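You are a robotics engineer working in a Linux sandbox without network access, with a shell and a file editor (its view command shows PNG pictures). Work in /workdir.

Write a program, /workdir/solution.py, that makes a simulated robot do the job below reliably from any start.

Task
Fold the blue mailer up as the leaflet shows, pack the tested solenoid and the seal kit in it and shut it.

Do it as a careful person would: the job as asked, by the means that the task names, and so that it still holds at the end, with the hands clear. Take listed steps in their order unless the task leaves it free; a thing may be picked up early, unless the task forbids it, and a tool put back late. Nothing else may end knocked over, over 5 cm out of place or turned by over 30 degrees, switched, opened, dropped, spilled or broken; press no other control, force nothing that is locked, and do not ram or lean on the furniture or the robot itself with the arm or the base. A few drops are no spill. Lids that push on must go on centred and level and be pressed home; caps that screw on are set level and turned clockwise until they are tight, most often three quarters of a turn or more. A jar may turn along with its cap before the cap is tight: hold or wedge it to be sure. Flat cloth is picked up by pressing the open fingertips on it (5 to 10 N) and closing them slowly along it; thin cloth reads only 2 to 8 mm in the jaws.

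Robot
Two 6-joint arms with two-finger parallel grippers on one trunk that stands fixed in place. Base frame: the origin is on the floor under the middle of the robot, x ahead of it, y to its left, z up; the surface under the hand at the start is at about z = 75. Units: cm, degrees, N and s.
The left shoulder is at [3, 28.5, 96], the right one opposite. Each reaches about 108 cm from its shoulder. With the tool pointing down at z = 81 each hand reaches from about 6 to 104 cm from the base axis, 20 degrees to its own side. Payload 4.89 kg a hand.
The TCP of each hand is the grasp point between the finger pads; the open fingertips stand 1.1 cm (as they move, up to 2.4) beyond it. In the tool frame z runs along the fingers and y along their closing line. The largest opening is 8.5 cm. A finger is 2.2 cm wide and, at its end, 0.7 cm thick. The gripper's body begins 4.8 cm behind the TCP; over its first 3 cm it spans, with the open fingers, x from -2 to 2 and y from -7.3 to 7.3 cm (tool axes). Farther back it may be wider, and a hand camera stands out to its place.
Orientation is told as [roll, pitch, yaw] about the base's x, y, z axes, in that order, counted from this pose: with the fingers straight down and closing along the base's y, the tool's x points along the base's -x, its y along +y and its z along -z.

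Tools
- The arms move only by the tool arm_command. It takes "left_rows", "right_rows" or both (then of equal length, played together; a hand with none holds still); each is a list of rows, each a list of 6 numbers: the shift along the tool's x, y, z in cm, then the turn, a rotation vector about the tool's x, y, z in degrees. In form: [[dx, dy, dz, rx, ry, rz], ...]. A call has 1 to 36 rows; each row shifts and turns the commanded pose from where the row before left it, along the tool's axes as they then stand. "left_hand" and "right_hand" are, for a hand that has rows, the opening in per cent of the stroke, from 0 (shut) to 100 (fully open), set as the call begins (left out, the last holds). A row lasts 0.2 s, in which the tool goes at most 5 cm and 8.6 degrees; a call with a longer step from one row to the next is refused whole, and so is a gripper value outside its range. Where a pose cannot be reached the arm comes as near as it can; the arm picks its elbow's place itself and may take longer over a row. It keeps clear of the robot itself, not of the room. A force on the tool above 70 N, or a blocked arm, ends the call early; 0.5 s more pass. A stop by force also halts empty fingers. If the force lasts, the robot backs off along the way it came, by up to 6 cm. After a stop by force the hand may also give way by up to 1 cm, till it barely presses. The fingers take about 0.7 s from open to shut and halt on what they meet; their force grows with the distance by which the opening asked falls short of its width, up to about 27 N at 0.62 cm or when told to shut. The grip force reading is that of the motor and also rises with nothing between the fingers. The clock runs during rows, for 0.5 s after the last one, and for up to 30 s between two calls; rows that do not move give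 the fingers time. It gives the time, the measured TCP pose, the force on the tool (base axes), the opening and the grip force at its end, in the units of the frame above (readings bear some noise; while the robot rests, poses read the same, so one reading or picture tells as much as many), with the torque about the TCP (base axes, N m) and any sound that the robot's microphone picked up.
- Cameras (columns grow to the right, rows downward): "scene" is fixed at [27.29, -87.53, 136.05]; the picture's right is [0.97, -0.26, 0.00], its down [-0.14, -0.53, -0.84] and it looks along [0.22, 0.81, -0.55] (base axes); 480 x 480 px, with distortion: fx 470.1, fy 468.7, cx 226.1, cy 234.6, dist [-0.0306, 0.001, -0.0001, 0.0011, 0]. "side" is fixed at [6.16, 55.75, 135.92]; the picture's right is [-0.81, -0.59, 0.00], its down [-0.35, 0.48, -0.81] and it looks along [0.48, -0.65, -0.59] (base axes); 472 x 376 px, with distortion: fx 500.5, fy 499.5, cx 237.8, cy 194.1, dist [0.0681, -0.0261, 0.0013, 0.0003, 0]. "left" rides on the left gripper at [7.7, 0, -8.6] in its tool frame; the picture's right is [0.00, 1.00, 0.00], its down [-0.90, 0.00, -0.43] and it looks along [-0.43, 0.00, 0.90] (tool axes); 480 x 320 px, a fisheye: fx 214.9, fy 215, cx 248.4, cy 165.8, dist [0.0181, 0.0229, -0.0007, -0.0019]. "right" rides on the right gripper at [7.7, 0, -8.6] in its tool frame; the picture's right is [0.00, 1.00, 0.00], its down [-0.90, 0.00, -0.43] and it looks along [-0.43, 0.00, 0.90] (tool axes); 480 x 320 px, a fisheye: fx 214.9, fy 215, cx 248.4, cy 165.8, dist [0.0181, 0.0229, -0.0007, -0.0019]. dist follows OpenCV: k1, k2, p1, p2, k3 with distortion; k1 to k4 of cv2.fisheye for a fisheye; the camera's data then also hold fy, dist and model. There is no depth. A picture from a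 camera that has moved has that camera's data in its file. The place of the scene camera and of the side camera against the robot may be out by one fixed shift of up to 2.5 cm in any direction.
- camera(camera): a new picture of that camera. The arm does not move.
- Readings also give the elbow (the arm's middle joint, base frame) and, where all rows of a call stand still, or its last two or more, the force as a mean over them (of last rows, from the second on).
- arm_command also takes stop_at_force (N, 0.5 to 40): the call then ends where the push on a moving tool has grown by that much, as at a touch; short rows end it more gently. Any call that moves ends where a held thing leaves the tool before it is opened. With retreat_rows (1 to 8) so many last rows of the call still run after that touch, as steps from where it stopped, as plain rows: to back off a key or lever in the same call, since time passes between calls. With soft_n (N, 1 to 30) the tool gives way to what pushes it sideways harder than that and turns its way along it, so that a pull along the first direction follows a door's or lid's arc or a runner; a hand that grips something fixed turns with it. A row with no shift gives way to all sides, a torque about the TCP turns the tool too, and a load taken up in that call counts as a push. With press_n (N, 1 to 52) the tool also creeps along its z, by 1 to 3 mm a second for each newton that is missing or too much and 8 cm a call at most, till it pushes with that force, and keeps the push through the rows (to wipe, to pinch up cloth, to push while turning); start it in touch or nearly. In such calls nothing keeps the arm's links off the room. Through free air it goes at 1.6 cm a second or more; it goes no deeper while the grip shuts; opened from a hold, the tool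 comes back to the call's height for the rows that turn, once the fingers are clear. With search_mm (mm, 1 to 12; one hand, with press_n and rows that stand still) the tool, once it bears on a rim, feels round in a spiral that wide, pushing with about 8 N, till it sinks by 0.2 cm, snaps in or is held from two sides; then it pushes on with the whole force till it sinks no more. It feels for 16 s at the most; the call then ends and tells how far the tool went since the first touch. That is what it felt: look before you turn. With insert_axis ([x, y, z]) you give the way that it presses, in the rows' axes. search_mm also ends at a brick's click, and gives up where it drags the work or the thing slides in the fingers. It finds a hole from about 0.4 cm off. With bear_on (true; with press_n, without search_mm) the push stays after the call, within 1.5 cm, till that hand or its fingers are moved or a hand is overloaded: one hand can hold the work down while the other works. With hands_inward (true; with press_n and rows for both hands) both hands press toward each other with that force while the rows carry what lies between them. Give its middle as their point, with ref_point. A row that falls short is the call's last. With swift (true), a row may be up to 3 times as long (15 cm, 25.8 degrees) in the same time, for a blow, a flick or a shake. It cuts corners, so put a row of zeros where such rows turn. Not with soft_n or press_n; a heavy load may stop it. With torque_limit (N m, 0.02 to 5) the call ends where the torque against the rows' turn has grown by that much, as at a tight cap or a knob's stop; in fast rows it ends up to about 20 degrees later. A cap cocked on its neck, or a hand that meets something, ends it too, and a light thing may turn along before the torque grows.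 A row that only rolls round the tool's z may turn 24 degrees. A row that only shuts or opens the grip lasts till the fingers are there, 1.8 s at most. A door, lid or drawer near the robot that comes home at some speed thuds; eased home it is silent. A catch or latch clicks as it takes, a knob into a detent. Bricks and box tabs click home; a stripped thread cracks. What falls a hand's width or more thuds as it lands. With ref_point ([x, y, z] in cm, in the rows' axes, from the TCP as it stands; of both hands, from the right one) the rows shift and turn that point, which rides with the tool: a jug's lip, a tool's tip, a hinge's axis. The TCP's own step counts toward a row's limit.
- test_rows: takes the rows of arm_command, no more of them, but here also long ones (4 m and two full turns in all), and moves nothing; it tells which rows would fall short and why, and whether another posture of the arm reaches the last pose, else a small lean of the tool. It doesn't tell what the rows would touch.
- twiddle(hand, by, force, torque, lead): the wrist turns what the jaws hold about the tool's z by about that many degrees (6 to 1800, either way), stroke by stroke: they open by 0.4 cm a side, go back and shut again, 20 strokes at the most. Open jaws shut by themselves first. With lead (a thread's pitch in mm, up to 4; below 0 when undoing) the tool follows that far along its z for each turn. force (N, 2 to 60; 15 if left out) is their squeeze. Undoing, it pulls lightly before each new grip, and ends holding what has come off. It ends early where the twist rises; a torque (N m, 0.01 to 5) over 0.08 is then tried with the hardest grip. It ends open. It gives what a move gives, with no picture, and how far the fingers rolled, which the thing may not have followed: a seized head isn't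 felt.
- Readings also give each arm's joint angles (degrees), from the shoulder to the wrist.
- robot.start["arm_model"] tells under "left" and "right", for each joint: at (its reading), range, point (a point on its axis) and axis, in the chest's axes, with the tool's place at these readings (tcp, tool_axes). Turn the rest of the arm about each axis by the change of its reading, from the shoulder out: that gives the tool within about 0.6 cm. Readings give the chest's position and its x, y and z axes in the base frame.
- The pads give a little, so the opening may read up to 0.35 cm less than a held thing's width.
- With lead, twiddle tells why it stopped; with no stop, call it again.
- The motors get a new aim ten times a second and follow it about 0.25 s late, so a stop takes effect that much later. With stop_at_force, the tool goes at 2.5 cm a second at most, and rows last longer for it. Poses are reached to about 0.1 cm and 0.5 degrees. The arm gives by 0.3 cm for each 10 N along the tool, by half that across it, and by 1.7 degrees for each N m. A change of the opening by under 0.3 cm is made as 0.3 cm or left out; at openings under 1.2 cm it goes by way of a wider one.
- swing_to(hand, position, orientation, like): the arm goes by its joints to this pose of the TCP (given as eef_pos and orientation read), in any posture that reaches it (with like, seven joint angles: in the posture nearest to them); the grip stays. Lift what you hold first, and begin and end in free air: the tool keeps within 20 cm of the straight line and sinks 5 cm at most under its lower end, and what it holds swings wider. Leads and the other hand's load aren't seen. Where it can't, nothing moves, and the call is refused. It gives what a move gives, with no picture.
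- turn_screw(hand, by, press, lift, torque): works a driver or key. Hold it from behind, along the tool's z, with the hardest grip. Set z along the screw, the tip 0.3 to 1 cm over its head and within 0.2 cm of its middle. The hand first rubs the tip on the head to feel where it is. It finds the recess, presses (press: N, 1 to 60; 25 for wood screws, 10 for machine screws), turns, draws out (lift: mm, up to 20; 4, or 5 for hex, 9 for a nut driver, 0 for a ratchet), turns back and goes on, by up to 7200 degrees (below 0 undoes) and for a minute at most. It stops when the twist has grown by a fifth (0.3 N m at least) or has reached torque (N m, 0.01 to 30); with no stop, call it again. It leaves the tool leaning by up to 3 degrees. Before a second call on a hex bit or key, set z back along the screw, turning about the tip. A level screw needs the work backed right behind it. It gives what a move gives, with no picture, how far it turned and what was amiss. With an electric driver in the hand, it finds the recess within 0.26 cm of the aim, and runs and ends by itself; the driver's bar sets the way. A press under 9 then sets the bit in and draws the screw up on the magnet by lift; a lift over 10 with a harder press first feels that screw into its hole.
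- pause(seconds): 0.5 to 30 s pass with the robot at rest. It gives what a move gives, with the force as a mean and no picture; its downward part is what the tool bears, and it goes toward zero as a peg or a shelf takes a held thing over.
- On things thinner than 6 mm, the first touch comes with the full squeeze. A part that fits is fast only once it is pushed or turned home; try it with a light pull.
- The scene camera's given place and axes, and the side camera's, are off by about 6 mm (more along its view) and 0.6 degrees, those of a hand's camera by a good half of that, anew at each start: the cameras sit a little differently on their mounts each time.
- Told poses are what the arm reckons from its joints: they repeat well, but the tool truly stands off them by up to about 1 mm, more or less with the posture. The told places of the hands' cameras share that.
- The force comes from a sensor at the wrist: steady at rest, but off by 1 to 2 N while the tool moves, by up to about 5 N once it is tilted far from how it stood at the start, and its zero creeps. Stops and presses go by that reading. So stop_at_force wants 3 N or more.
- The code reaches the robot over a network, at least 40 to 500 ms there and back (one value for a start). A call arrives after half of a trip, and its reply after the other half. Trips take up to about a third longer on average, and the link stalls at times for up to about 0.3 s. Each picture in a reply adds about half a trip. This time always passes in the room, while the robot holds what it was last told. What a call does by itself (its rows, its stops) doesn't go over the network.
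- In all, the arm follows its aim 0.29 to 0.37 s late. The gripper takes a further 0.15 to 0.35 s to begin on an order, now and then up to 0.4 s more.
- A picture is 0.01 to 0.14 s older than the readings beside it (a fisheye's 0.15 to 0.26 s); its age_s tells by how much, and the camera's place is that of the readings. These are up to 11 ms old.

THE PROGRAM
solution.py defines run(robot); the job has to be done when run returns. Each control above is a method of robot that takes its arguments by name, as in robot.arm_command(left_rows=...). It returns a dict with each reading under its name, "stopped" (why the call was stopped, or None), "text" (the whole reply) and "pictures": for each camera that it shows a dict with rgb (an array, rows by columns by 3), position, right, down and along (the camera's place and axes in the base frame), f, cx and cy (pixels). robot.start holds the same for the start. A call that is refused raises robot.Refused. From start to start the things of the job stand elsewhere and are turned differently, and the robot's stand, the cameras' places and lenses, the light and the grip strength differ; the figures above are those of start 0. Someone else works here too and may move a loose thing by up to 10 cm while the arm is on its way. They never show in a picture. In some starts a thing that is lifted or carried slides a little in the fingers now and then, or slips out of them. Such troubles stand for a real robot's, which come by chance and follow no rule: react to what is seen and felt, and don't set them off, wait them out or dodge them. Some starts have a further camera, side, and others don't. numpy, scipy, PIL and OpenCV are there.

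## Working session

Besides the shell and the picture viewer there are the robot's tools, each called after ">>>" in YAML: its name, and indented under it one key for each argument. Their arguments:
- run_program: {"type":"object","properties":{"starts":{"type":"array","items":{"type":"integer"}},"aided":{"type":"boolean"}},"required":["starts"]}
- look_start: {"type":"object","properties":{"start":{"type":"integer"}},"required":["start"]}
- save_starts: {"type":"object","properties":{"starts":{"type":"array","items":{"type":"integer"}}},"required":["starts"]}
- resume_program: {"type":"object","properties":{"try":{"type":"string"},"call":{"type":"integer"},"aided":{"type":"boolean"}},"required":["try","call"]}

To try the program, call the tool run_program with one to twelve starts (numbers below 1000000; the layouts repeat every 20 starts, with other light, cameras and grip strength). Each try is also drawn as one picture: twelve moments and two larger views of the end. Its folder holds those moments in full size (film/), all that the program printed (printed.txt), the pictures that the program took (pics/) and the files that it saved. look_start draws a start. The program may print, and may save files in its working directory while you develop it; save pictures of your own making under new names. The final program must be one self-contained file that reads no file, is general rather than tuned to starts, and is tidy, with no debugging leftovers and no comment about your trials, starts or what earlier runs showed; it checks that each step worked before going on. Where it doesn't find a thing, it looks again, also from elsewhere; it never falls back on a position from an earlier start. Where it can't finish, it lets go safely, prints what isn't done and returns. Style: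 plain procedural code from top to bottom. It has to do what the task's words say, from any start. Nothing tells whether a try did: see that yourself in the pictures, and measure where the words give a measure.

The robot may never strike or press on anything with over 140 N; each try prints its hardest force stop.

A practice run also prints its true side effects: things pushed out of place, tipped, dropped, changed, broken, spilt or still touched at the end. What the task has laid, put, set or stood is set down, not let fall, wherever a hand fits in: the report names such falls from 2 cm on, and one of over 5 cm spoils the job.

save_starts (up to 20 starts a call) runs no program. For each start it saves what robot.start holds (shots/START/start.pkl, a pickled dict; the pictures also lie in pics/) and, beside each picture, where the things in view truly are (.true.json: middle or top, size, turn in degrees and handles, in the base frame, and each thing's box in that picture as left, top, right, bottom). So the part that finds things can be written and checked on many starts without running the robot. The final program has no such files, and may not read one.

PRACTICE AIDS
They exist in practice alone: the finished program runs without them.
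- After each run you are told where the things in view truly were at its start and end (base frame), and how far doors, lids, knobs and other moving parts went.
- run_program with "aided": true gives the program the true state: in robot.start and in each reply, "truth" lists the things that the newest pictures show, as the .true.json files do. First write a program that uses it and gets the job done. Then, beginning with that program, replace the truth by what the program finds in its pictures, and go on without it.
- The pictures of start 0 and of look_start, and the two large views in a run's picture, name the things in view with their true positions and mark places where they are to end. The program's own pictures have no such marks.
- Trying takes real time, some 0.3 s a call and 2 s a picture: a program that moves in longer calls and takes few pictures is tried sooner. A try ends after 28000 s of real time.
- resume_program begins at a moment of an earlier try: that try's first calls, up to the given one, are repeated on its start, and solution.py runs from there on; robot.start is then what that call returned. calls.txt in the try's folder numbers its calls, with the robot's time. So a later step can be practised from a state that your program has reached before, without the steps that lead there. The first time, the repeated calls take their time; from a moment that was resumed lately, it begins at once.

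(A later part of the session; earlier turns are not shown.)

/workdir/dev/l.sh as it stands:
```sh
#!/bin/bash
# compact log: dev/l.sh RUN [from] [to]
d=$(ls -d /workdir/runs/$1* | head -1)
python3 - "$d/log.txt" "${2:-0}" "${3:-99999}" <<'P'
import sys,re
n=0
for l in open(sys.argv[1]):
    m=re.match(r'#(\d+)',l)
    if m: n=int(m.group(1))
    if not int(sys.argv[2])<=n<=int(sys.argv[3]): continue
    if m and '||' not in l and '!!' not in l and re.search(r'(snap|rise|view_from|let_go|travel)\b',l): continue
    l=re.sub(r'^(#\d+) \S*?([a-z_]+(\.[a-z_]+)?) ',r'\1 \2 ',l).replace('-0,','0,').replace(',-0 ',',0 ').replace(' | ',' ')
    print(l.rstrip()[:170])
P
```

>>> run_program:
  starts: [3,6,17,19,5,84]
  aided: true

```text
start 3: the program ran to its end; ended at 987 s after 402 calls; force stops 1, the hardest at 70 N; side effects: none; picture: runs/056_start3/film.png
truly, at the start (base frame, cm): blue mailer middle [65.9, 3.9, 75.1], turned -140.0 degrees; tested solenoid middle [52.8, 23.9, 76.2], turned -43.0 degrees; blue mailer inside top [66.1, 3.6, 75.3], turned -140.0 degrees; seal kit middle [53.2, -21.0, 75.9], turned 94.0 degrees; blue mailer right lid wing middle [68.9, -16.5, 75.1], turned to 0.0 degrees (shut 90.0, open 0.0); blue mailer left front ear middle [69.1, 18.0, 75.1], turned to -0.0 degrees (shut 90.0, open 0.0); red spool middle [63.5, -40.1, 77.6], turned -90.0 degrees; blue mailer tuck flap middle [82.4, -16.2, 75.1], turned to -0.0 degrees (shut 90.0, open 0.0); blue mailer right back ear middle [62.6, -10.2, 75.1], turned to 0.0 degrees (shut 90.0, open 0.0); blue mailer lid middle [77.1, -9.7, 75.1], turned to -0.0 degrees (shut 90.0, open 0.0); gold spool middle [63.5, -44.7, 77.5], turned -90.0 degrees; blue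 spring middle [56.0, -40.1, 76.7], turned -90.0 degrees; blue mailer front wall middle [60.2, 10.7, 75.1], turned to 0.0 degrees (shut 90.0, open 0.0); blue mailer left wall top middle [78.3, 14.2, 75.1], turned to 0.0 degrees (shut 90.0, open 0.0); blue mailer left inner wall middle [81.1, 16.5, 75.1], turned to 0.0 degrees (shut 90.0, open 0.0); blue mailer left outer wall middle [75.6, 11.9, 75.1], turned to -0.0 degrees (shut 90.0, open 0.0)
truly, at the end (base frame, cm): blue mailer middle [53.3, 2.0, 75.1], turned -91.0 degrees; tested solenoid middle [53.3, 5.6, 76.5], turned -91.0 degrees; blue mailer inside top [53.7, 2.0, 75.3], turned -91.0 degrees; seal kit middle [53.4, 0.1, 76.2], turned -1.0 degrees; blue mailer right wall top middle [53.1, -7.0, 81.6], turned to 94.0 degrees (shut 90.0, open 0.0); blue mailer left wall top middle [53.5, 11.1, 81.7], turned to 89.5 degrees (shut 90.0, open 0.0); blue mailer right lid wing middle [53.3, -6.1, 79.0], turned to 91.3 degrees (shut 90.0, open 0.0); blue mailer left lid wing middle [53.6, 10.3, 79.0], turned to 89.5 degrees (shut 90.0, open 0.0); blue mailer right outer wall middle [53.1, -7.3, 78.4], turned to 89.6 degrees (shut 90.0, open 0.0); blue mailer left outer wall middle [53.5, 11.4, 78.4], turned to 89.6 degrees (shut 90.0, open 0.0); blue mailer right inner wall middle [53.1, -6.6, 78.4], turned to 85.4 degrees (shut 90.0, open 0.0); blue mailer left inner wall middle [53.5, 10.7, 78.5], turned to 89.9 degrees (shut 90.0, open 0.0); blue mailer right front ear middle [49.9, -6.9, 78.3], turned to 89.5 degrees (shut 90.0, open 0.0); blue mailer left front ear middle [50.3, 11.1, 78.3], turned to 89.6 degrees (shut 90.0, open 0.0); blue mailer lid middle [53.3, 2.0, 81.4], turned to 91.3 degrees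 (shut 90.0, open 0.0); blue mailer back wall middle [58.9, 1.9, 78.4], turned to 91.1 degrees (shut 90.0, open 0.0)
truly, parts that move: blue mailer right lid wing turns from 90 (shut) to 0 (open) degrees: 0 at the start, -6.8 to 172 on the way, 91.3 at the end; blue mailer left front ear turns from 90 (shut) to 0 (open) degrees: -0 at the start, -66.8 to 171.3 on the way, 89.6 at the end; blue mailer tuck flap turns from 90 (shut) to 0 (open) degrees: -0 at the start, -15.5 to 117.8 on the way, 88.3 at the end; blue mailer right back ear turns from 90 (shut) to 0 (open) degrees: 0 at the start, -75.5 to 171.1 on the way, 89.5 at the end; blue mailer lid turns from 90 (shut) to 0 (open) degrees: -0 at the start, -0.7 to 91.3 on the way, 91.3 at the end; blue mailer front wall turns from 90 (shut) to 0 (open) degrees: 0 at the start, 0 to 159.5 on the way, 89.3 at the end; blue mailer left wall top turns from 90 (shut) to 0 (open) degrees: 0 at the start, 0 to 99.4 on the way, 89.5 at the end; blue mailer left inner wall turns from 90 (shut) to 0 (open) degrees: 0 at the start, 0 to 109.3 on the way, 89.9 at the end
Setback on the way to fold the front wall up: stopped in row 4 (right hand): the force on the tool passed its limit at 70 N (the readings are from after the stop); the commanded pose is now the measured one
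The mailer is folded, packed and shut.

start 6: the program ran to its end; ended at 939 s after 386 calls; force stops 0; side effects: none; picture: runs/056_start6/film.png
truly, at the start (base frame, cm): blue mailer middle [56.8, 2.4, 75.1], turned 23.0 degrees; tested solenoid middle [47.4, 38.1, 76.2], turned -131.0 degrees; blue mailer inside top [56.6, 2.7, 75.3], turned 23.0 degrees; seal kit middle [73.4, -15.5, 75.9], turned 167.0 degrees; red spool middle [53.5, -40.1, 77.6], turned -90.0 degrees; gold spool middle [53.5, -44.7, 77.5], turned -90.0 degrees; blue mailer front wall middle [60.2, -5.8, 75.1], turned to 0.0 degrees (shut 90.0, open 0.0); blue mailer left front ear middle [49.6, -10.2, 75.1], turned to -0.0 degrees (shut 90.0, open 0.0); blue spring middle [46.0, -40.1, 76.7], turned -90.0 degrees; black spool middle [53.5, -49.3, 77.4], turned -90.0 degrees; blue mailer right lid wing middle [59.7, 22.8, 75.1], turned to 0.0 degrees (shut 90.0, open 0.0); green spring middle [46.0, -44.7, 76.6], turned -90.0 degrees; blue mailer right front ear middle [70.8, -1.2, 75.1], turned to -0.0 degrees (shut 90.0, open 0.0); blue mailer tuck flap middle [46.7, 26.4, 75.1], turned to -0.0 degrees (shut 90.0, open 0.0); silver spool middle [53.5, -53.9, 77.3], turned -90.0 degrees; purple spring middle [46.0, -49.3, 76.5], turned -90.0 degrees
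truly, at the end (base frame, cm): blue mailer middle [50.8, 2.3, 75.1], turned -90.0 degrees; tested solenoid middle [50.9, 5.9, 76.5], turned -90.0 degrees; blue mailer inside top [51.2, 2.3, 75.3], turned -90.0 degrees; seal kit middle [50.7, 0.1, 76.2], turned 180.0 degrees; blue mailer right wall top middle [50.7, -6.7, 81.6], turned to 93.1 degrees (shut 90.0, open 0.0); blue mailer left wall top middle [50.8, 11.3, 81.6], turned to 93.0 degrees (shut 90.0, open 0.0); blue mailer right lid wing middle [50.9, -5.9, 79.0], turned to 89.1 degrees (shut 90.0, open 0.0); blue mailer left lid wing middle [50.9, 10.5, 79.0], turned to 91.0 degrees (shut 90.0, open 0.0); blue mailer right back ear middle [53.8, -6.7, 78.2], turned to 89.5 degrees (shut 90.0, open 0.0); blue mailer left back ear middle [53.8, 11.3, 78.2], turned to 89.5 degrees (shut 90.0, open 0.0); blue mailer right outer wall middle [50.7, -7.1, 78.4], turned to 89.6 degrees (shut 90.0, open 0.0); blue mailer left outer wall middle [50.8, 11.6, 78.4], turned to 89.6 degrees (shut 90.0, open 0.0); blue mailer right inner wall middle [50.7, -6.3, 78.4], turned to 86.2 degrees (shut 90.0, open 0.0); blue mailer left inner wall middle [50.8, 10.9, 78.4], turned to 86.3 degrees (shut 90.0, open 0.0); blue mailer right front ear middle [47.6, -6.7, 78.3], turned to 89.5 degrees (shut 90.0, open 0.0); blue mailer left front ear middle [47.6, 11.3, 78.3], turned to 89.5 degrees (shut 90.0, open 0.0)
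truly, parts that move: blue mailer front wall turns from 90 (shut) to 0 (open) degrees: 0 at the start, 0 to 160.1 on the way, 89.3 at the end; blue mailer left front ear turns from 90 (shut) to 0 (open) degrees: -0 at the start, -67.9 to 170.2 on the way, 89.5 at the end; blue mailer right lid wing turns from 90 (shut) to 0 (open) degrees: 0 at the start, -7 to 167.6 on the way, 89.1 at the end; blue mailer right front ear turns from 90 (shut) to 0 (open) degrees: -0 at the start, -74.4 to 171.6 on the way, 89.5 at the end; blue mailer tuck flap turns from 90 (shut) to 0 (open) degrees: -0 at the start, -16.4 to 121.5 on the way, 88.3 at the end; blue mailer left outer wall turns from 90 (shut) to 0 (open) degrees: -0 at the start, -0 to 90.4 on the way, 89.6 at the end; blue mailer right back ear turns from 90 (shut) to 0 (open) degrees: 0 at the start, -76.6 to 168.7 on the way, 89.5 at the end; blue mailer back wall turns from 90 (shut) to 0 (open) degrees: -0 at the start, -0 to 163 on the way, 91.1 at the end
The mailer is folded, packed and shut.

start 17: the program ran to its end; ended at 985 s after 390 calls; force stops 0; side effects: none; picture: runs/056_start17/film.png
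truly, at the start (base frame, cm): blue mailer middle [56.6, -12.9, 75.1], turned 68.0 degrees; tested solenoid middle [43.9, 19.9, 76.2], turned -11.0 degrees; blue mailer inside top [56.2, -12.8, 75.3], turned 68.0 degrees; seal kit middle [33.1, -44.6, 75.9], turned 66.0 degrees; blue mailer right inner wall middle [63.9, 5.4, 75.1], turned to 0.0 degrees (shut 90.0, open 0.0); blue mailer right wall top middle [62.6, 2.1, 75.1], turned to 0.0 degrees (shut 90.0, open 0.0); blue mailer right outer wall middle [61.2, -1.2, 75.1], turned to -0.0 degrees (shut 90.0, open 0.0); blue mailer right front ear middle [69.0, -5.5, 75.1], turned to -0.0 degrees (shut 90.0, open 0.0); blue mailer right back ear middle [52.7, 1.0, 75.1], turned to 0.0 degrees (shut 90.0, open 0.0); blue mailer right lid wing middle [44.1, 3.5, 75.1], turned to 0.0 degrees (shut 90.0, open 0.0); leaflet middle [82.8, -15.9, 88.3], turned -94.0 degrees; blue mailer front wall middle [64.8, -16.2, 75.1], turned to 0.0 degrees (shut 90.0, open 0.0); blue mailer back wall middle [48.3, -9.6, 75.1], turned to -0.0 degrees (shut 90.0, open 0.0); blue mailer left front ear middle [60.5, -26.8, 75.1], turned to -0.0 degrees (shut 90.0, open 0.0); blue mailer left inner wall middle [49.3, -31.2, 75.1], turned to 0.0 degrees (shut 90.0, open 0.0); red spool middle [43.5, -55.1, 77.6], turned -90.0 degrees
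truly, at the end (base frame, cm): blue mailer middle [50.0, -6.7, 75.1], turned -90.0 degrees; tested solenoid middle [50.6, -3.3, 76.5], turned 90.0 degrees; blue mailer inside top [50.4, -6.7, 75.3], turned -90.0 degrees; seal kit middle [33.1, -44.6, 75.9], turned 66.0 degrees; blue mailer tuck flap middle [55.7, -6.8, 95.5], turned to 4.7 degrees (shut 90.0, open 0.0); blue mailer right lid wing middle [55.8, -17.4, 87.2], turned to -0.7 degrees (shut 90.0, open 0.0); blue mailer lid middle [55.8, -6.8, 87.1], turned to -0.1 degrees (shut 90.0, open 0.0); blue mailer right wall top middle [50.0, -15.8, 81.6], turned to 94.1 degrees (shut 90.0, open 0.0); blue mailer left lid wing middle [55.9, 3.9, 87.2], turned to -1.1 degrees (shut 90.0, open 0.0); blue mailer right back ear middle [53.2, -15.8, 78.3], turned to 89.5 degrees (shut 90.0, open 0.0); blue mailer right outer wall middle [50.0, -16.1, 78.4], turned to 89.6 degrees (shut 90.0, open 0.0); blue mailer right inner wall middle [50.0, -15.4, 78.4], turned to 85.2 degrees (shut 90.0, open 0.0); blue mailer right front ear middle [46.9, -15.7, 78.3], turned to 89.5 degrees (shut 90.0, open 0.0); blue mailer back wall middle [55.7, -6.8, 78.4], turned to 89.4 degrees (shut 90.0, open 0.0); blue mailer left wall top middle [50.1, 2.3, 81.6], turned to 93.2 degrees (shut 90.0, open 0.0); leaflet middle [82.8, -15.9, 88.3], turned -94.0 degrees
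truly, parts that move: blue mailer right inner wall turns from 90 (shut) to 0 (open) degrees: 0 at the start, 0 to 105.8 on the way, 85.2 at the end; blue mailer right wall top turns from 90 (shut) to 0 (open) degrees: 0 at the start, -0.6 to 99.1 on the way, 94.1 at the end; blue mailer right outer wall turns from 90 (shut) to 0 (open) degrees: -0 at the start, -0.5 to 90.4 on the way, 89.6 at the end; blue mailer right front ear turns from 90 (shut) to 0 (open) degrees: -0 at the start, -73.1 to 171.1 on the way, 89.5 at the end; blue mailer right back ear turns from 90 (shut) to 0 (open) degrees: 0 at the start, -77.7 to 167.7 on the way, 89.5 at the end; blue mailer right lid wing turns from 90 (shut) to 0 (open) degrees: 0 at the start, -6.7 to 0.1 on the way, -0.7 at the end; blue mailer front wall turns from 90 (shut) to 0 (open) degrees: 0 at the start, 0 to 159.6 on the way, 90 at the end; blue mailer back wall turns from 90 (shut) to 0 (open) degrees: -0 at the start, -0 to 163 on the way, 89.4 at the end
Setback on the way to pack the seal kit: the right hand could not get where it was sent
Setback on the way to pack the seal kit: the right hand could not get where it was sent
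Setback on the way to pack the seal kit: the right hand could not get where it was sent
Setback on the way to pack the seal kit: the right hand could not get where it was sent
Setback on the way to pack the seal kit: the right hand could not get where it was sent
Setback on the way to pack the seal kit: the right hand could not get where it was sent
Not done: pack the seal kit; fold the lid's wings; shut the lid

start 19: the program ran to its end; ended at 1176 s after 475 calls; force stops 1, the hardest at 70 N; side effects: none; picture: runs/056_start19/film.png
truly, at the start (base frame, cm): blue mailer middle [49.1, -4.4, 75.1], turned 146.0 degrees; tested solenoid middle [52.2, 22.4, 76.2], turned -106.0 degrees; blue mailer inside top [48.9, -4.7, 75.3], turned 146.0 degrees; seal kit middle [41.4, -38.7, 75.9], turned -67.0 degrees; blue mailer left lid wing middle [48.2, -25.0, 75.1], turned to 0.0 degrees (shut 90.0, open 0.0); blue mailer left back ear middle [53.8, -18.1, 75.1], turned to 0.0 degrees (shut 90.0, open 0.0); blue mailer left inner wall middle [65.5, -15.3, 75.1], turned to 0.0 degrees (shut 90.0, open 0.0); blue mailer left wall top middle [62.6, -13.4, 75.1], turned to 0.0 degrees (shut 90.0, open 0.0); blue mailer left outer wall middle [59.6, -11.4, 75.1], turned to -0.0 degrees (shut 90.0, open 0.0); blue mailer lid middle [39.3, -19.1, 75.1], turned to -0.0 degrees (shut 90.0, open 0.0); blue mailer back wall middle [44.2, -11.8, 75.1], turned to -0.0 degrees (shut 90.0, open 0.0); blue mailer tuck flap middle [34.7, -26.1, 75.1], turned to -0.0 degrees (shut 90.0, open 0.0); blue mailer front wall middle [54.0, 3.0, 75.1], turned to 0.0 degrees (shut 90.0, open 0.0); red spool middle [43.5, -50.1, 77.6], turned -90.0 degrees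; blue mailer right front ear middle [44.4, 9.3, 75.1], turned to -0.0 degrees (shut 90.0, open 0.0); blue mailer left front ear middle [63.5, -3.5, 75.1], turned to -0.0 degrees (shut 90.0, open 0.0)
truly, at the end (base frame, cm): blue mailer middle [49.9, -7.1, 75.1], turned -90.0 degrees; tested solenoid middle [61.2, 23.7, 76.2], turned -81.0 degrees; blue mailer inside top [50.3, -7.1, 75.3], turned -90.0 degrees; seal kit middle [53.0, -52.5, 75.9], turned 0.0 degrees; blue mailer tuck flap middle [56.5, -7.1, 95.5], turned to 5.1 degrees (shut 90.0, open 0.0); blue mailer right lid wing middle [55.9, -17.7, 87.2], turned to 8.0 degrees (shut 90.0, open 0.0); blue mailer lid middle [56.3, -7.1, 87.1], turned to 0.8 degrees (shut 90.0, open 0.0); blue mailer right inner wall middle [49.8, -17.7, 82.0], turned to 72.4 degrees (shut 90.0, open 0.0); blue mailer right wall top middle [49.8, -20.6, 80.5], turned to 34.8 degrees (shut 90.0, open 0.0); blue mailer left lid wing middle [56.3, 3.5, 87.1], turned to 0.1 degrees (shut 90.0, open 0.0); blue mailer right back ear middle [53.2, -16.2, 78.4], turned to 88.3 degrees (shut 90.0, open 0.0); blue mailer right outer wall middle [49.8, -18.5, 77.7], turned to 49.9 degrees (shut 90.0, open 0.0); blue mailer right front ear middle [46.7, -16.1, 78.3], turned to 88.8 degrees (shut 90.0, open 0.0); blue mailer back wall middle [55.7, -7.1, 78.4], turned to 86.0 degrees (shut 90.0, open 0.0); blue mailer left inner wall middle [49.9, 12.6, 75.2], turned to -0.0 degrees (shut 90.0, open 0.0); blue mailer front wall middle [44.2, -7.1, 78.4], turned to 90.1 degrees (shut 90.0, open 0.0)
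truly, parts that move: blue mailer left lid wing turns from 90 (shut) to 0 (open) degrees: 0 at the start, 0 to 0.1 on the way, 0.1 at the end; blue mailer left back ear turns from 90 (shut) to 0 (open) degrees: 0 at the start, -76.7 to 165.9 on the way, 86.8 at the end; blue mailer left inner wall turns from 90 (shut) to 0 (open) degrees: 0 at the start, -0.1 to 0.1 on the way, -0 at the end; blue mailer left wall top turns from 90 (shut) to 0 (open) degrees: 0 at the start, 0 to 0.2 on the way, 0.1 at the end; blue mailer left outer wall turns from 90 (shut) to 0 (open) degrees: -0 at the start, -0 to 9.4 on the way, 0.4 at the end; blue mailer lid turns from 90 (shut) to 0 (open) degrees: -0 at the start, -2.2 to 6.5 on the way, 0.8 at the end; blue mailer back wall turns from 90 (shut) to 0 (open) degrees: -0 at the start, -0.1 to 163 on the way, 86 at the end; blue mailer tuck flap turns from 90 (shut) to 0 (open) degrees: -0 at the start, -15.3 to 80.1 on the way, 5.1 at the end
Setback on the way to fold the front wall up: the mailer is caught on something
Setback on the way to fold the front wall up: stopped in row 3 (right hand): the force on the tool passed its limit at 70 N (the readings are from after the stop); the commanded pose is now the measured one
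Setback on the way to roll the side walls: the right side wall did not close over its ears
Setback on the way to roll the side walls: the tabs of the right side wall did not click home
Setback on the way to roll the side walls: the tabs of the right side wall did not click home
Setback on the way to roll the side walls: the tabs of the right side wall did not click home
Setback on the way to roll the side walls: the tabs of the right side wall did not click home
Setback on the way to roll the side walls: the tabs of the right side wall did not click home
Not done: roll the side walls; pack the solenoid; pack the seal kit; fold the lid's wings; shut the lid

start 5: the program ran to its end; ended at 991 s after 391 calls; force stops 0; side effects: none; picture: runs/056_start5/film.png
truly, at the start (base frame, cm): blue mailer middle [55.3, 3.8, 75.1], turned -128.0 degrees; tested solenoid middle [60.0, 29.4, 76.2], turned -53.0 degrees; blue mailer inside top [55.6, 3.6, 75.3], turned -128.0 degrees; seal kit middle [60.3, -28.2, 75.9], turned -178.0 degrees; blue mailer right lid wing middle [62.7, -15.4, 75.1], turned to 0.0 degrees (shut 90.0, open 0.0); blue mailer tuck flap middle [75.8, -12.2, 75.1], turned to -0.0 degrees (shut 90.0, open 0.0); blue mailer lid middle [69.2, -7.0, 75.1], turned to -0.0 degrees (shut 90.0, open 0.0); blue mailer left front ear middle [55.5, 18.3, 75.1], turned to -0.0 degrees (shut 90.0, open 0.0); blue mailer left inner wall middle [67.4, 19.4, 75.1], turned to 0.0 degrees (shut 90.0, open 0.0); blue mailer left wall top middle [65.3, 16.6, 75.1], turned to 0.0 degrees (shut 90.0, open 0.0); blue mailer right back ear middle [55.2, -10.6, 75.1], turned to 0.0 degrees (shut 90.0, open 0.0); blue mailer left outer wall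 middle [63.1, 13.8, 75.1], turned to -0.0 degrees (shut 90.0, open 0.0); blue mailer back wall middle [62.3, -1.7, 75.1], turned to -0.0 degrees (shut 90.0, open 0.0); blue mailer left lid wing middle [75.8, 1.3, 75.1], turned to 0.0 degrees (shut 90.0, open 0.0); blue mailer left back ear middle [69.3, 7.5, 75.1], turned to 0.0 degrees (shut 90.0, open 0.0); blue mailer front wall middle [48.3, 9.3, 75.1], turned to 0.0 degrees (shut 90.0, open 0.0)
truly, at the end (base frame, cm): blue mailer middle [50.4, -2.8, 75.1], turned -90.0 degrees; tested solenoid middle [50.1, 0.6, 76.5], turned -90.0 degrees; blue mailer inside top [50.8, -2.8, 75.3], turned -90.0 degrees; seal kit middle [50.7, -4.8, 76.2], turned -180.0 degrees; blue mailer left wall top middle [50.4, 6.3, 81.6], turned to 92.9 degrees (shut 90.0, open 0.0); blue mailer right wall top middle [50.4, -11.8, 81.6], turned to 92.9 degrees (shut 90.0, open 0.0); blue mailer left lid wing middle [50.5, 5.4, 79.0], turned to 91.4 degrees (shut 90.0, open 0.0); blue mailer right lid wing middle [50.5, -10.9, 79.0], turned to 91.3 degrees (shut 90.0, open 0.0); blue mailer left back ear middle [53.4, 6.3, 78.2], turned to 89.5 degrees (shut 90.0, open 0.0); blue mailer right back ear middle [53.5, -11.8, 78.2], turned to 89.5 degrees (shut 90.0, open 0.0); blue mailer left outer wall middle [50.4, 6.6, 78.4], turned to 89.6 degrees (shut 90.0, open 0.0); blue mailer right outer wall middle [50.4, -12.1, 78.4], turned to 89.6 degrees (shut 90.0, open 0.0); blue mailer left inner wall middle [50.4, 5.9, 78.4], turned to 86.5 degrees (shut 90.0, open 0.0); blue mailer right inner wall middle [50.4, -11.4, 78.4], turned to 86.5 degrees (shut 90.0, open 0.0); blue mailer left front ear middle [47.2, 6.2, 78.3], turned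 to 89.7 degrees (shut 90.0, open 0.0); blue mailer right front ear middle [47.2, -11.8, 78.3], turned to 89.5 degrees (shut 90.0, open 0.0)
truly, parts that move: blue mailer right lid wing turns from 90 (shut) to 0 (open) degrees: 0 at the start, -7.1 to 171.3 on the way, 91.3 at the end; blue mailer tuck flap turns from 90 (shut) to 0 (open) degrees: -0 at the start, -15.6 to 118.1 on the way, 88.3 at the end; blue mailer lid turns from 90 (shut) to 0 (open) degrees: -0 at the start, -1.4 to 91.4 on the way, 91.3 at the end; blue mailer left front ear turns from 90 (shut) to 0 (open) degrees: -0 at the start, -67.7 to 171.8 on the way, 89.7 at the end; blue mailer left inner wall turns from 90 (shut) to 0 (open) degrees: 0 at the start, 0 to 101.4 on the way, 86.5 at the end; blue mailer left wall top turns from 90 (shut) to 0 (open) degrees: 0 at the start, 0 to 99.3 on the way, 92.9 at the end; blue mailer right back ear turns from 90 (shut) to 0 (open) degrees: 0 at the start, -75.9 to 168.7 on the way, 89.5 at the end; blue mailer left outer wall turns from 90 (shut) to 0 (open) degrees: -0 at the start, -0 to 90.4 on the way, 89.6 at the end
Setback on the way to line up the blank: the seal kit is not between the fingers
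The mailer is folded, packed and shut.

start 84: the program ran to its end; ended at 991 s after 395 calls; force stops 0; side effects: none; picture: runs/056_start84/film.png
truly, at the start (base frame, cm): blue mailer middle [63.1, 1.3, 75.1], turned -111.0 degrees; tested solenoid middle [51.1, 36.8, 76.2], turned 39.0 degrees; blue mailer inside top [63.5, 1.2, 75.3], turned -111.0 degrees; seal kit middle [74.8, -27.4, 75.9], turned -106.0 degrees; blue mailer left front ear middle [59.0, 15.2, 75.1], turned to -0.0 degrees (shut 90.0, open 0.0); red spool middle [63.5, -40.1, 77.6], turned -90.0 degrees; blue mailer left wall top middle [68.8, 16.5, 75.1], turned to 0.0 degrees (shut 90.0, open 0.0); blue mailer left inner wall middle [70.1, 19.8, 75.1], turned to 0.0 degrees (shut 90.0, open 0.0); blue mailer left outer wall middle [67.6, 13.1, 75.1], turned to -0.0 degrees (shut 90.0, open 0.0); blue spring middle [56.0, -40.1, 76.7], turned -90.0 degrees; gold spool middle [63.5, -44.7, 77.5], turned -90.0 degrees; blue mailer right inner wall middle [56.1, -17.1, 75.1], turned to 0.0 degrees (shut 90.0, open 0.0); green spring middle [56.0, -44.7, 76.6], turned -90.0 degrees; blue mailer front wall middle [54.8, 4.5, 75.1], turned to 0.0 degrees (shut 90.0, open 0.0); blue mailer right wall top middle [57.4, -13.8, 75.1], turned to 0.0 degrees (shut 90.0, open 0.0); blue mailer right back ear middle [67.2, -12.5, 75.1], turned to 0.0 degrees (shut 90.0, open 0.0)
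truly, at the end (base frame, cm): blue mailer middle [53.4, 2.1, 75.1], turned -90.0 degrees; tested solenoid middle [53.6, 5.6, 76.5], turned 90.0 degrees; blue mailer inside top [53.8, 2.1, 75.3], turned -90.0 degrees; seal kit middle [53.4, 0.1, 76.2], turned -180.0 degrees; blue mailer left wall top middle [53.4, 11.2, 81.6], turned to 94.2 degrees (shut 90.0, open 0.0); blue mailer right wall top middle [53.3, -6.9, 81.6], turned to 92.7 degrees (shut 90.0, open 0.0); blue mailer left lid wing middle [53.5, 10.3, 79.0], turned to 90.4 degrees (shut 90.0, open 0.0); blue mailer left back ear middle [56.5, 11.1, 78.2], turned to 89.5 degrees (shut 90.0, open 0.0); blue mailer right lid wing middle [53.5, -6.0, 79.0], turned to 90.8 degrees (shut 90.0, open 0.0); blue mailer left outer wall middle [53.4, 11.5, 78.4], turned to 89.6 degrees (shut 90.0, open 0.0); blue mailer right back ear middle [56.4, -6.9, 78.2], turned to 89.5 degrees (shut 90.0, open 0.0); blue mailer right outer wall middle [53.3, -7.2, 78.4], turned to 89.6 degrees (shut 90.0, open 0.0); blue mailer left inner wall middle [53.4, 10.8, 78.4], turned to 85.1 degrees (shut 90.0, open 0.0); blue mailer right inner wall middle [53.3, -6.5, 78.4], turned to 86.7 degrees (shut 90.0, open 0.0); blue mailer left front ear middle [50.2, 11.2, 78.3], turned to 89.5 degrees (shut 90.0, open 0.0); blue mailer right front ear middle [50.2, -6.9, 78.3], turned to 89.5 degrees (shut 90.0, open 0.0)
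truly, parts that move: blue mailer left front ear turns from 90 (shut) to 0 (open) degrees: -0 at the start, -66.6 to 170.1 on the way, 89.5 at the end; blue mailer left wall top turns from 90 (shut) to 0 (open) degrees: 0 at the start, -0.1 to 99.5 on the way, 94.2 at the end; blue mailer left inner wall turns from 90 (shut) to 0 (open) degrees: 0 at the start, 0 to 100.9 on the way, 85.1 at the end; blue mailer left outer wall turns from 90 (shut) to 0 (open) degrees: -0 at the start, -0 to 90.4 on the way, 89.6 at the end; blue mailer right inner wall turns from 90 (shut) to 0 (open) degrees: 0 at the start, 0 to 108.5 on the way, 86.7 at the end; blue mailer front wall turns from 90 (shut) to 0 (open) degrees: 0 at the start, 0 to 159.8 on the way, 89.3 at the end; blue mailer right wall top turns from 90 (shut) to 0 (open) degrees: 0 at the start, -0.7 to 99.3 on the way, 92.7 at the end; blue mailer right back ear turns from 90 (shut) to 0 (open) degrees: 0 at the start, -77.2 to 169.9 on the way, 89.5 at the end
Setback on the way to pack the solenoid: the solenoid is not between the fingers
The mailer is folded, packed and shut.
```

```bash
cd /workdir; dev/s.sh 056 | cut -c1-210
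```

```text
##### 056_start17 Not done: pack the seal kit; fold the lid's wings; shut the 
 steps 0 10 62 113 163 199 283 309 320 334 348 362 376 | fits min 0.90 sol.89 sea.85 sol.81 sol.16 sol.89 sol.82 sea.40 sea.88 sea.40 sea.87 sea.40 sea.88 sea.39 sea.87 sea.40 sea.87 sea.41 sea.88
 err .3/-.2/.5
     !!SETBACK the right hand could not get where it was sent
     !!SETBACK the right hand could not get where it was sent
     !!SETBACK the right hand could not get where it was sent
     !!SETBACK the right hand could not get where it was sent
     !!SETBACK the right hand could not get where it was sent
     !!SETBACK the right hand could not get where it was sent
 end LID2 TF5 BW89 LBE90 RBE89 FW90 LFE90 RFE91 RLW-1 LOW90 RIW86 ROW90 RWT95 LLW-1 LIW86 LWT94 clicks 4
##### 056_start19 Not done: roll the side walls; pack the solenoid; pack the s
 steps 0 9 76 127 139 171 212 248 287 325 363 400 437 | fits min 0.90 sol.89 sea.91 sol.83 sea.85
 err .4/.6/1.3
     !!SETBACK the mailer is caught on something
   #165 front_wall.pry.press | l -2.6,-13.0,0.0 F0,-0,0 | (r 1.0,2.8,0.5 F-2,1,5) !!STOP stopped in row 3 (right hand): the force on the tool passed its limit at 70
     !!SETBACK stopped in row 3 (right hand): the force on the tool passed its limit at 70 N (the readings are from after the stop); the commanded pose is now the measured one
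   #272 sides.side_wall | r 8.0,-1.6,2.2 F-5,-3,16 w4.52 || RBE=89 RIW=110 RWT=57
   #273 sides.side_wall | r 8.3,-1.7,2.3 F-8,-3,14 w4.24 || BW=80 RIW=114
   #274 sides.side_wall | r 8.5,-1.7,2.3 F-13,-4,14 w3.84 || RIW=121
   #275 sides.side_wall | r 8.6,-1.7,2.3 F-18,-3,12 w3.84 || RWT=60 box[50.0,-7.3,75.1]-90
   #276 sides.side_wall | r 8.6,-1.7,1.9 F-18,-3,16 w4.0
     !!SETBACK the right side wall did not close over its ears
 end LID2 TF6 BW86 LBE88 RBE89 FW90 LFE90 RFE90 RLW8 LOW1 RIW72 ROW52 RWT35 clicks 5
##### 056_start3 The mailer is folded, packed and shut.
 steps 0 11 65 116 145 186 222 307 329 351 377 | fits min 0.93 sol.92 sea.91 sol.88 sea.86 sol.17 sol.81 sol.65 sea.40 sea.84 sea.66
 err -.3/.2/-.9
   #139 front_wall.pry.press | l -2.4,-12.7,0.1 F-0,1,0 | (r 1.1,2.8,0.6 F1,-1,4) !!STOP stopped in row 4 (right hand): the force on the tool passed its limit at 70 || box[61.8,1.9,75.1]-90
     !!SETBACK stopped in row 4 (right hand): the force on the tool passed its limit at 70 N (the readings are from after the stop); the commanded pose is now the measured one
 end LID91 TF88 BW90 LBE90 RBE91 FW89 LFE91 RFE90 RLW91 LOW90 RIW86 ROW90 RWT95 LLW90 LIW90 LWT91 clicks 4
##### 056_start5 The mailer is folded, packed and shut.
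 steps 0 11 27 73 124 174 210 296 318 340 366 | fits min 0.94 sol.93 sea.93 sea.91 sea.61 sea.85 sea.89 sol.15 sol.89 sol.62 sea.38 sea.90 sea.71
 err .3/-.1/.5
     !!SETBACK the seal kit is not between the fingers
 end LID91 TF88 BW91 LBE90 RBE90 FW90 LFE91 RFE90 RLW91 LOW90 RIW86 ROW90 RWT94 LLW92 LIW86 LWT94 clicks 4
##### 056_start6 The mailer is folded, packed and shut.
 steps 0 11 63 114 163 199 286 308 334 360 | fits min 0.90 sol.86 sea.86 sol.78 sol.17 sol.83 sol.69 sea.45 sea.84 sea.70
 err .5/-.2/-.6
 end LID91 TF88 BW90 LBE90 RBE90 FW90 LFE90 RFE91 RLW89 LOW90 RIW86 ROW90 RWT94 LLW91 LIW86 LWT94 clicks 4
##### 056_start84 The mailer is folded, packed and shut.
 steps 0 11 48 99 150 186 274 285 322 344 370 | fits min 0.91 sol.89 sea.86 sol.76 sol.17 sol.81 sol.16 sol.66 sol.91 sol.83 sol.78 sea.39 sea.88 sea.68
 err -.2/.3/-.5
     !!SETBACK the solenoid is not between the fingers
 end LID91 TF88 BW91 LBE90 RBE91 FW90 LFE91 RFE90 RLW91 LOW90 RIW86 ROW90 RWT94 LLW90 LIW86 LWT94 clicks 4
```

```bash
cd /workdir; dev/l.sh 056_start19 127 166 | cut -c1-150; echo; dev/l.sh 056_start3 130 140 | cut -c1-150; grep -n -B1 -A1 "70 N" runs/056_start3/calls.txt | cut -c1-400
```

```text
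  @@ mailer [ 34.13  -6.69 -89.93] err [ 0.13  0.11 -0.93] mech [ 0.18  0.13 -0.88] b94 0.927
== fold the front wall up 127
  @@ mailer [ 34.04  -6.63 -89.67] err [ 0.04  0.17 -0.67] mech [ 0.13  0.11 -0.93] f-5 b94 0.925
#128 push_back.slide l -15.9,-7.0,9.9 F0,0,0 r 16.0,-7.1,10.0 F0,0,-0
#129 push_back.slide l -15.9,-7.0,0.7 F0,0,1
#130 slide.feel l -15.9,-7.0,-0.0 F0,0,1 touch
#131 push_back.slide r 16.0,-7.1,0.7 F0,0,-0
#132 slide.feel r 16.0,-7.1,-0.0 F0,0,1 touch
#133 push_back.slide l -15.3,-6.4,0.0 F0,1,0 r 15.4,-6.5,0.1 F0,0,0 touch || box[34.3,-6.7,75.1]-90
  !!SETBACK the mailer is caught on something
#134 back_off.withdraw l -15.3,-6.5,10.1 F0,0,-0
#136 back_off.withdraw
#137 back_off.withdraw r 15.2,-6.5,10.1 F0,-1,-0
#139 back_off.withdraw
== fold the front wall up 139
  @@ mailer [ 34.28  -6.31 -90.18] err [-0.02  0.19 -0.18] mech [-0.26 -0.13  0.33] f-6 b92 0.927
#143 push_back.slide l -16.1,-7.1,10.1 F0,0,1 r 16.0,-7.0,10.0 F0,0,0
#144 push_back.slide l -15.9,-7.1,0.8 F0,0,0
#145 slide.feel l -15.9,-7.1,-0.0 F0,0,1 touch
#146 push_back.slide r 16.0,-7.0,0.7 F0,0,-0
#147 slide.feel r 16.0,-7.0,0.0 F-1,0,0 touch
#148 push_back.slide l -14.7,9.4,0.0 F-4,0,0 r 16.0,9.5,0.0 F3,-1,0 || box[50.2,-6.9,75.1]-90
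#149 push_back.slide l -15.8,-6.8,10.0 F0,0,0 r 15.7,-6.8,9.9 F0,0,-1
#150 lift_hands.rise l -15.8,-6.8,27.6 F0,0,0 || BW=87
  @@ mailer [ 49.99  -6.56 -89.56] err [-0.11  0.34  0.44] mech [-0.1 -0.1  0. ] b89 0.947
#157 hold.approach r 1.0,2.6,1.4 F0,0,-0
#158 hold.bear r 1.0,2.6,0.5 F-1,-1,2 touch
#159 bear.press r 1.0,2.6,0.4 F2,-6,32
#160 front_wall.pry l -2.5,-14.1,10.0 F0,0,0
#161 pry.approach l -2.5,-14.0,0.7 F0,0,1
#162 pry.feel l -2.5,-13.9,0.0 F0,0,1 touch
#163 front_wall.pry l -2.5,-14.0,0.0 F0,0,0
#164 pry.feel l -2.5,-13.1,0.1 F0,0,0 touch
#165 pry.press l -2.6,-13.0,0.0 F0,0,0 (r 1.0,2.8,0.5 F-2,1,5) !!STOP stopped in row 3 (right hand): the force on the tool passed its limit at 70
  !!SETBACK stopped in row 3 (right hand): the force on the tool passed its limit at 70 N (the readings are from after the stop); the commanded pose i
#166 back_off.withdraw l -2.5,-12.9,10.0 F0,0,-0

#131 hold.approach r 1.1,2.6,1.4 F0,-1,-1 || BW=88
#132 hold.bear r 1.1,2.6,0.6 F0,0,0 touch
#133 bear.press r 1.1,2.6,0.5 F2,-7,33
#134 front_wall.pry l -2.5,-14.1,10.0 F0,1,0
#135 pry.approach l -2.5,-13.9,0.8 F0,0,1
#136 pry.feel l -2.6,-13.9,0.0 F0,1,0 touch
#137 front_wall.pry l -2.4,-14.0,0.1 F0,0,0
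#138 pry.feel l -2.5,-12.9,0.1 F0,-1,0 touch
#139 pry.press l -2.4,-12.7,0.1 F0,1,0 (r 1.1,2.8,0.6 F1,-1,4) !!STOP stopped in row 4 (right hand): the force on the tool passed its limit at 70 || b
  !!SETBACK stopped in row 4 (right hand): the force on the tool passed its limit at 70 N (the readings are from after the stop); the commanded pose i
#140 back_off.withdraw l -2.4,-12.6,10.0 F0,0,-0
```

```bash
cd /workdir; dev/l.sh 056_start19 236 322 | cut -c1-135 | grep -v back_off
```

```text
#236 ears.fold_in r 21.8,2.0,10.6 F1,-1,1
#237 ears.fold_in r 12.2,-11.8,2.1 F2,-1,1
#238 ears.fold_in r 5.3,-3.9,1.2 F2,1,1 || RFE=172
#239 ears.fold_in r 10.7,-2.0,1.7 F1,-1,1 || RFE=92
#240 ears.fold_in r 21.7,-2.0,10.8 F1,-1,1 || BW=70
#241 release.grip l -3.8,-5.7,3.6 F0,1,0 w3.0
#242 ears.release l -7.3,-5.7,13.5 F0,1,-1 w3.0
#243 ears.release l -21.3,-5.7,15.5 F1,1,-1 w3.0
  @@ mailer [ 49.99  -7.2  -90.25] err [-0.01  0.4  -0.25] mech [0.  0.6 0. ] lbe105 lfe90 rbe96 rfe89 b71 0.925
== roll the side walls 248
  @@ mailer [ 49.93  -7.63 -89.72] err [-0.07 -0.03  0.28] mech [-0.01  0.4  -0.25] ls-0 rs-12 b70 0.917
#250 hold_front.clasp l -6.8,-5.6,12.2 F0,1,-1 w5.48
#251 clasp.approach l -3.7,-5.6,3.6 F0,1,0 w5.48
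#252 clasp.grip l -3.6,-5.6,3.6 F0,1,0 w0.28
#253 side_wall.hold_front l -3.8,-5.7,3.6 F0,1,0 w0.28 || box[50.0,-6.9,75.2]-90
#255 side_wall.square_back r 13.6,6.4,18.6 F1,-1,0 w6.04
#256 square_back.approach r 11.5,6.4,12.6 F0,0,1 w6.04
#257 square_back.grip r 11.7,6.5,12.6 F7,1,1 w0.32 || BW=92 RLW=-2 box[50.2,-6.3,75.4]-86t1
#258 square_back.grip r 11.5,6.5,12.6 F1,0,0 w3.0 || BW=86 RLW=15 box[50.0,-6.9,75.3]-90t1
#259 side_wall.square_back r 23.5,6.5,15.5 F0,0,1 w3.0
#260 side_wall.raise_side r 28.0,-1.6,12.0 F2,-1,1
#261 raise_side.approach r 24.9,-1.6,1.1 F2,-1,2
#262 side_wall.raise_side l -4.4,-5.7,4.5 F1,1,0 w0.28 || LOW=9 box[49.9,-6.7,76.7]-90t9
#263 side_wall.raise_side r 20.6,-1.7,1.1 F2,-1,1
#264 side_wall.raise_side l -3.8,-5.6,3.7 F0,1,2 w0.28 || LOW=1 RIW=5 ROW=10 RWT=5 box[50.1,-6.9,75.3]-90t1
#265 side_wall.raise_side r 16.0,-1.6,8.3 F3,-2,0 || ROW=47 RWT=8
#266 side_wall.raise_side r 6.5,-1.6,8.9 F2,-1,2 || BW=77 RBE=93 RIW=12 RLW=26 ROW=90 RWT=43
#267 side_wall.raise_side r 7.2,-1.7,8.6 F0,0,3 w1.52 || RWT=46
#268 side_wall.raise_side r 7.9,-1.6,8.3 F1,-1,2 w3.0
#269 side_wall.raise_side r 8.5,-1.7,7.9 F1,-1,3 w4.4 || RIW=10
#270 side_wall.raise_side r 8.0,-1.7,6.6 F0,0,4 w4.44 || RBE=97 RIW=27 RWT=67
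#271 sides.side_wall r 7.3,-1.7,3.0 F0,0,6 w4.84 || RBE=93 RIW=86 RWT=60
#272 sides.side_wall r 8.0,-1.6,2.2 F-5,-3,16 w4.52 || RBE=89 RIW=110 RWT=57
#273 sides.side_wall r 8.3,-1.7,2.3 F-8,-3,14 w4.24 || BW=80 RIW=114
#274 sides.side_wall r 8.5,-1.7,2.3 F-13,-4,14 w3.84 || RIW=121
#275 sides.side_wall r 8.6,-1.7,2.3 F-18,-3,12 w3.84 || RWT=60 box[50.0,-7.3,75.1]-90
#276 sides.side_wall r 8.6,-1.7,1.9 F-18,-3,16 w4.0
#277 side_wall.grip r 8.2,-1.7,2.2 F-3,0,1 w3.84 || box[50.0,-7.0,75.2]-90
#278 side_wall.rise r 9.3,-1.6,8.9 F-1,0,0 w2.96 !!STOP stopped in row 3 (right hand): the held thing left the tool; the commanded  || 
  !!SETBACK the right side wall did not close over its ears
#280 withdraw.grip r 9.3,-1.6,9.6 F-1,0,0 w4.96
#284 withdraw.grip l -3.8,-5.6,3.6 F0,1,-1 w2.28
== roll the side walls 287
  @@ mailer [ 50.42  -6.97 -88.73] err [ 0.42 -0.07  1.27] mech [ 0.  -0.1  0. ] ls1 rs54 b82 0.916
#292 hold_front.clasp l -6.9,-5.7,12.2 F0,1,0 w5.52
#293 clasp.approach l -3.8,-5.6,3.6 F0,1,0 w5.52
#294 clasp.grip l -3.8,-5.7,3.6 F0,1,0 w0.28 || box[50.4,-6.8,75.2]-89
#295 side_wall.hold_front l -3.9,-5.6,3.7 F0,1,-1 w0.28 || box[50.0,-6.8,75.2]-90t1
#297 side_wall.square_back r 13.6,6.4,18.5 F1,0,1 w6.04
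#298 square_back.approach r 11.5,6.4,12.5 F1,0,1 w6.04
#299 square_back.grip r 11.5,6.4,12.5 F2,-1,1 w0.28 || BW=89 LID=2 RLW=-6
#300 square_back.grip r 11.5,6.4,12.5 F1,0,1 w3.0 || RLW=11
#301 side_wall.square_back r 23.5,6.4,15.5 F0,0,0 w3.0
#302 side_wall.raise_side_again r 18.8,-1.6,6.0 F1,-1,2 w4.4
#303 side_wall.raise_side_again r 11.8,-1.6,5.8 F3,0,1 w4.44 || ROW=90
#304 sides.side_wall r 7.3,-1.6,2.7 F0,0,1 w4.44 || RIW=94 ROW=87 RWT=47
#305 sides.side_wall r 8.2,-1.6,1.6 F-2,0,0 w3.44 || RIW=107 RWT=52
#306 sides.side_wall r 8.6,-1.6,1.7 F-2,0,0 w2.64 || RIW=116 ROW=90
#307 sides.side_wall r 9.0,-1.6,1.8 F-2,0,-1 w1.96 || RIW=121
#308 sides.side_wall r 9.2,-1.6,1.8 F-5,0,0 w1.2 || RWT=60
#309 sides.side_wall r 9.1,-1.6,1.5 F-7,-1,7 w1.24
#310 side_wall.grip r 9.0,-1.6,1.5 F-1,1,1 w2.96 || RIW=113 RWT=57
#311 side_wall.rise r 9.1,-1.5,9.4 F-1,0,0 w2.96 || RFE=89 RIW=72 ROW=52 RWT=35
#312 sides.side_wall r 9.0,-0.0,11.0 F-1,0,-1
#313 side_wall.approach r 9.0,0.0,7.9 F-1,0,0 || RIW=76
#314 side_wall.feel r 9.0,0.0,7.0 F-1,1,1 touch || RIW=82 ROW=49 RWT=38
#315 side_wall.press r 8.9,0.0,6.9 F0,-4,30
#316 side_wall.let_go r 9.0,0.0,7.6 F-1,0,-1 || RIW=77
#317 let_go.rise r 8.9,0.0,9.7 F-1,0,-1 || RIW=72 RWT=35
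#318 sides.side_wall r 21.0,-0.0,13.7 F-1,0,-1
  !!SETBACK the tabs of the right side wall did not click home
#322 withdraw.grip l -3.8,-5.6,3.6 F0,1,-1 w2.28
```

```bash
cd /workdir; dev/l.sh 056_start5 211 246 | cut -c1-135 | grep -v "^#... [a-z_.]*clasp\|release"; dev/l.sh 056_start17 309 316 | cut -c1-135
```

```text
#216 side_wall.square_back r 13.7,6.4,18.5 F0,0,0 w6.04
#217 square_back.approach r 11.5,6.4,12.5 F0,0,0 w6.04
#218 square_back.grip r 11.5,6.4,12.5 F-1,-1,0 w0.29 || BW=88 RLW=-7
#219 square_back.grip r 11.5,6.4,12.5 F0,0,0 w3.0 || RLW=-1
#220 side_wall.square_back r 23.5,6.4,15.5 F-1,1,0 w3.0
#221 side_wall.raise_side r 28.0,-1.6,12.1 F2,0,0
#222 raise_side.approach r 25.0,-1.6,1.2 F1,-1,1
#223 side_wall.raise_side l -4.6,-5.6,4.5 F1,0,1 w0.29 || LOW=8 box[50.2,-2.6,76.7]-90t9
#224 side_wall.raise_side r 20.5,-1.6,1.3 F1,-1,0
#225 side_wall.raise_side l -3.9,-5.6,3.6 F-1,0,3 w0.29 || LOW=1 RIW=6 ROW=11 RWT=6 box[50.1,-2.8,75.2]-90
#226 side_wall.raise_side r 16.0,-1.6,8.3 F2,-1,-1 || ROW=49
#227 side_wall.raise_side r 6.6,-1.6,8.9 F2,0,1 || RIW=12 ROW=90 RWT=42
#228 side_wall.raise_side r 7.2,-1.6,8.7 F1,0,2 w1.52 || RWT=45
#229 side_wall.raise_side r 8.0,-1.6,8.3 F0,-1,3 w3.0
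#230 side_wall.raise_side r 8.5,-1.5,7.9 F0,0,3 w4.45 || RIW=10
#231 side_wall.raise_side r 8.1,-1.6,6.6 F0,0,2 w4.45 || RWT=80
#232 sides.side_wall r 7.4,-1.6,2.9 F-1,0,1 w4.45 || RIW=36 RWT=99
#233 sides.side_wall r 8.2,-1.6,1.6 F-1,0,1 w3.56 || RIW=58
#234 sides.side_wall r 8.5,-1.5,1.7 F-4,-1,1 w2.83 || RFE=90 RIW=71 RWT=92
#235 sides.side_wall r 8.8,-1.6,1.9 F-4,-1,2 w2.2 || RIW=92 RWT=77
#236 sides.side_wall r 9.2,-1.6,1.9 F0,0,0 w1.2 !!STOP stopped in row 4 (right hand): the held thing left the tool; the commanded  !!HE
#237 sides.side_wall r 9.2,-1.5,1.9 F-1,0,0 w1.2 !!STOP stopped in row 1 (right hand): the held thing left the tool; the commanded
#238 sides.side_wall r 9.2,-1.6,1.8 F-1,0,1 w1.23
#239 sides.side_wall r 9.2,-1.6,1.5 F-1,1,5 w1.23
#240 side_wall.grip r 9.2,-1.6,1.5 F0,0,-1 w3.0
#242 sides.side_wall r 9.0,-0.0,11.0 F0,0,0
#243 side_wall.approach r 9.0,-0.0,7.9 F0,0,0
#244 side_wall.feel r 9.0,0.0,7.1 F0,0,1 touch
#245 side_wall.press r 8.9,0.0,6.9 F1,-4,34 || RIW=86 RWT=94
  @@ mailer [ 50.31  -6.81 -89.9 ] err [ 0.31 -0.11  0.1 ] mech [ 0.31 -0.24  0.2 ] b91 0.952
  @@ solenoid 0.82 [ 50.31  -3.81 178.1 ]
== pack the seal kit 309
  @@ mailer [ 50.3   -6.81 -89.92] err [ 0.3  -0.11  0.08] mech [ 0.31 -0.11  0.1 ] b91 0.952
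  @@ seal kit 0.40 [ 48.97  -4.85 174.08]
#310 pick.hover r 38.0,-17.1,30.9 F1,0,-1
#311 hover.approach r 38.2,-17.2,12.9 F1,0,-0
#312 hover.approach r 38.1,-17.2,9.9 F1,0,-1
  @@ seal kit 0.88 [ 33.29 -44.71  66.  ]
#314 pack.pick r 37.6,-17.0,5.9 F1,0,0 w8.03
#315 pick.approach r 37.7,-17.0,2.2 F1,0,0 w8.03
  !!SETBACK the right hand could not get where it was sent
#316 back_off.withdraw
```

```bash
cd /workdir; dev/l.sh 056_start19 100 241 | grep -E "BW=|==|LLW|RLW" | cut -c1-135; for s in 3 5 6 17 84; do echo -n "$s: "; dev/l.sh 056_start$s | awk '/== fold the front/{c=1} /== pack/{c=0} c' | grep -E -o "^#[0-9]+ [a-z_.]+|BW=[0-9]+|== [a-z ]+" | grep -B1 -E "BW=" | grep -v "^--" | sed 's/^#//' | tr '\n' ' '; echo; done
```

```text
#107 back_wall.carry_lid_over l -0.0,-8.9,14.0 F1,2,0 w0.28 || BW=134 LID=6 TF=-15
#108 back_wall.carry_lid_over l -0.1,9.4,19.7 F0,-1,-1 w0.28 || BW=73 TF=24
#110 carry_lid_over.rise l -0.0,9.3,25.6 F0,0,0 w3.0 || BW=65
#111 back_wall l -0.1,9.1,4.7 F1,1,0 || BW=81 TF=6
#112 back_wall.overfold l 0.0,1.8,4.2 F-1,5,3 || BW=138 LBE=-4 RBE=-3
#113 back_wall.overfold l 0.0,1.3,3.9 F0,8,9 || BW=143 LBE=-12 RBE=-12 box[34.0,-6.8,75.1]-89
#114 back_wall.overfold l 0.0,1.2,3.5 F0,2,20 || BW=147 LBE=-21 RBE=-21
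#115 back_wall.overfold l 0.1,1.2,3.1 F0,0,31 || BW=150 LBE=-31 RBE=-31
#116 back_wall.overfold l 0.1,1.1,2.6 F-2,-3,39 || BW=155 LBE=-48 RBE=-48
#117 back_wall.overfold l 0.1,1.0,1.9 F-1,-8,41 || BW=163 LBE=-77 RBE=-77
#118 back_wall.overfold l -0.1,7.6,5.4 F0,0,0 || BW=94 LBE=-37 RBE=-37
== fold the front wall up 127
== fold the front wall up 139
#150 lift_hands.rise l -15.8,-6.8,27.6 F0,0,0 || BW=87
== fold the front wall up 171
== fold the ears in 212
#219 ears.fold_in l -5.2,3.9,1.1 F0,0,-1 || BW=83 LBE=166
#234 ears.fold_in r 5.2,4.0,1.0 F0,-1,0 || BW=67 LID=-1 RBE=168 RLW=44
#240 ears.fold_in r 21.7,-2.0,10.8 F1,-1,1 || BW=70
3: 124 lift_hands.rise BW=90 131 hold.approach BW=88 193 ears.fold_in BW=84 230 square_back.grip BW=87 
5: 132 lift_hands.rise BW=92 138 hold.travel BW=87 181 ears.fold_in BW=84 218 square_back.grip BW=88 
6: 122 lift_hands.rise BW=89 129 hold.approach BW=87 170 ears.fold_in BW=84 207 square_back.grip BW=87 
17: 121 lift_hands.rise BW=89 155 front_wall.let_go BW=86 206 square_back.approach BW=84 207 square_back.grip BW=89 
84: 107 lift_hands.rise BW=91 113 hold.travel BW=88 157 ears.fold_in BW=84 194 square_back.grip BW=88 
```

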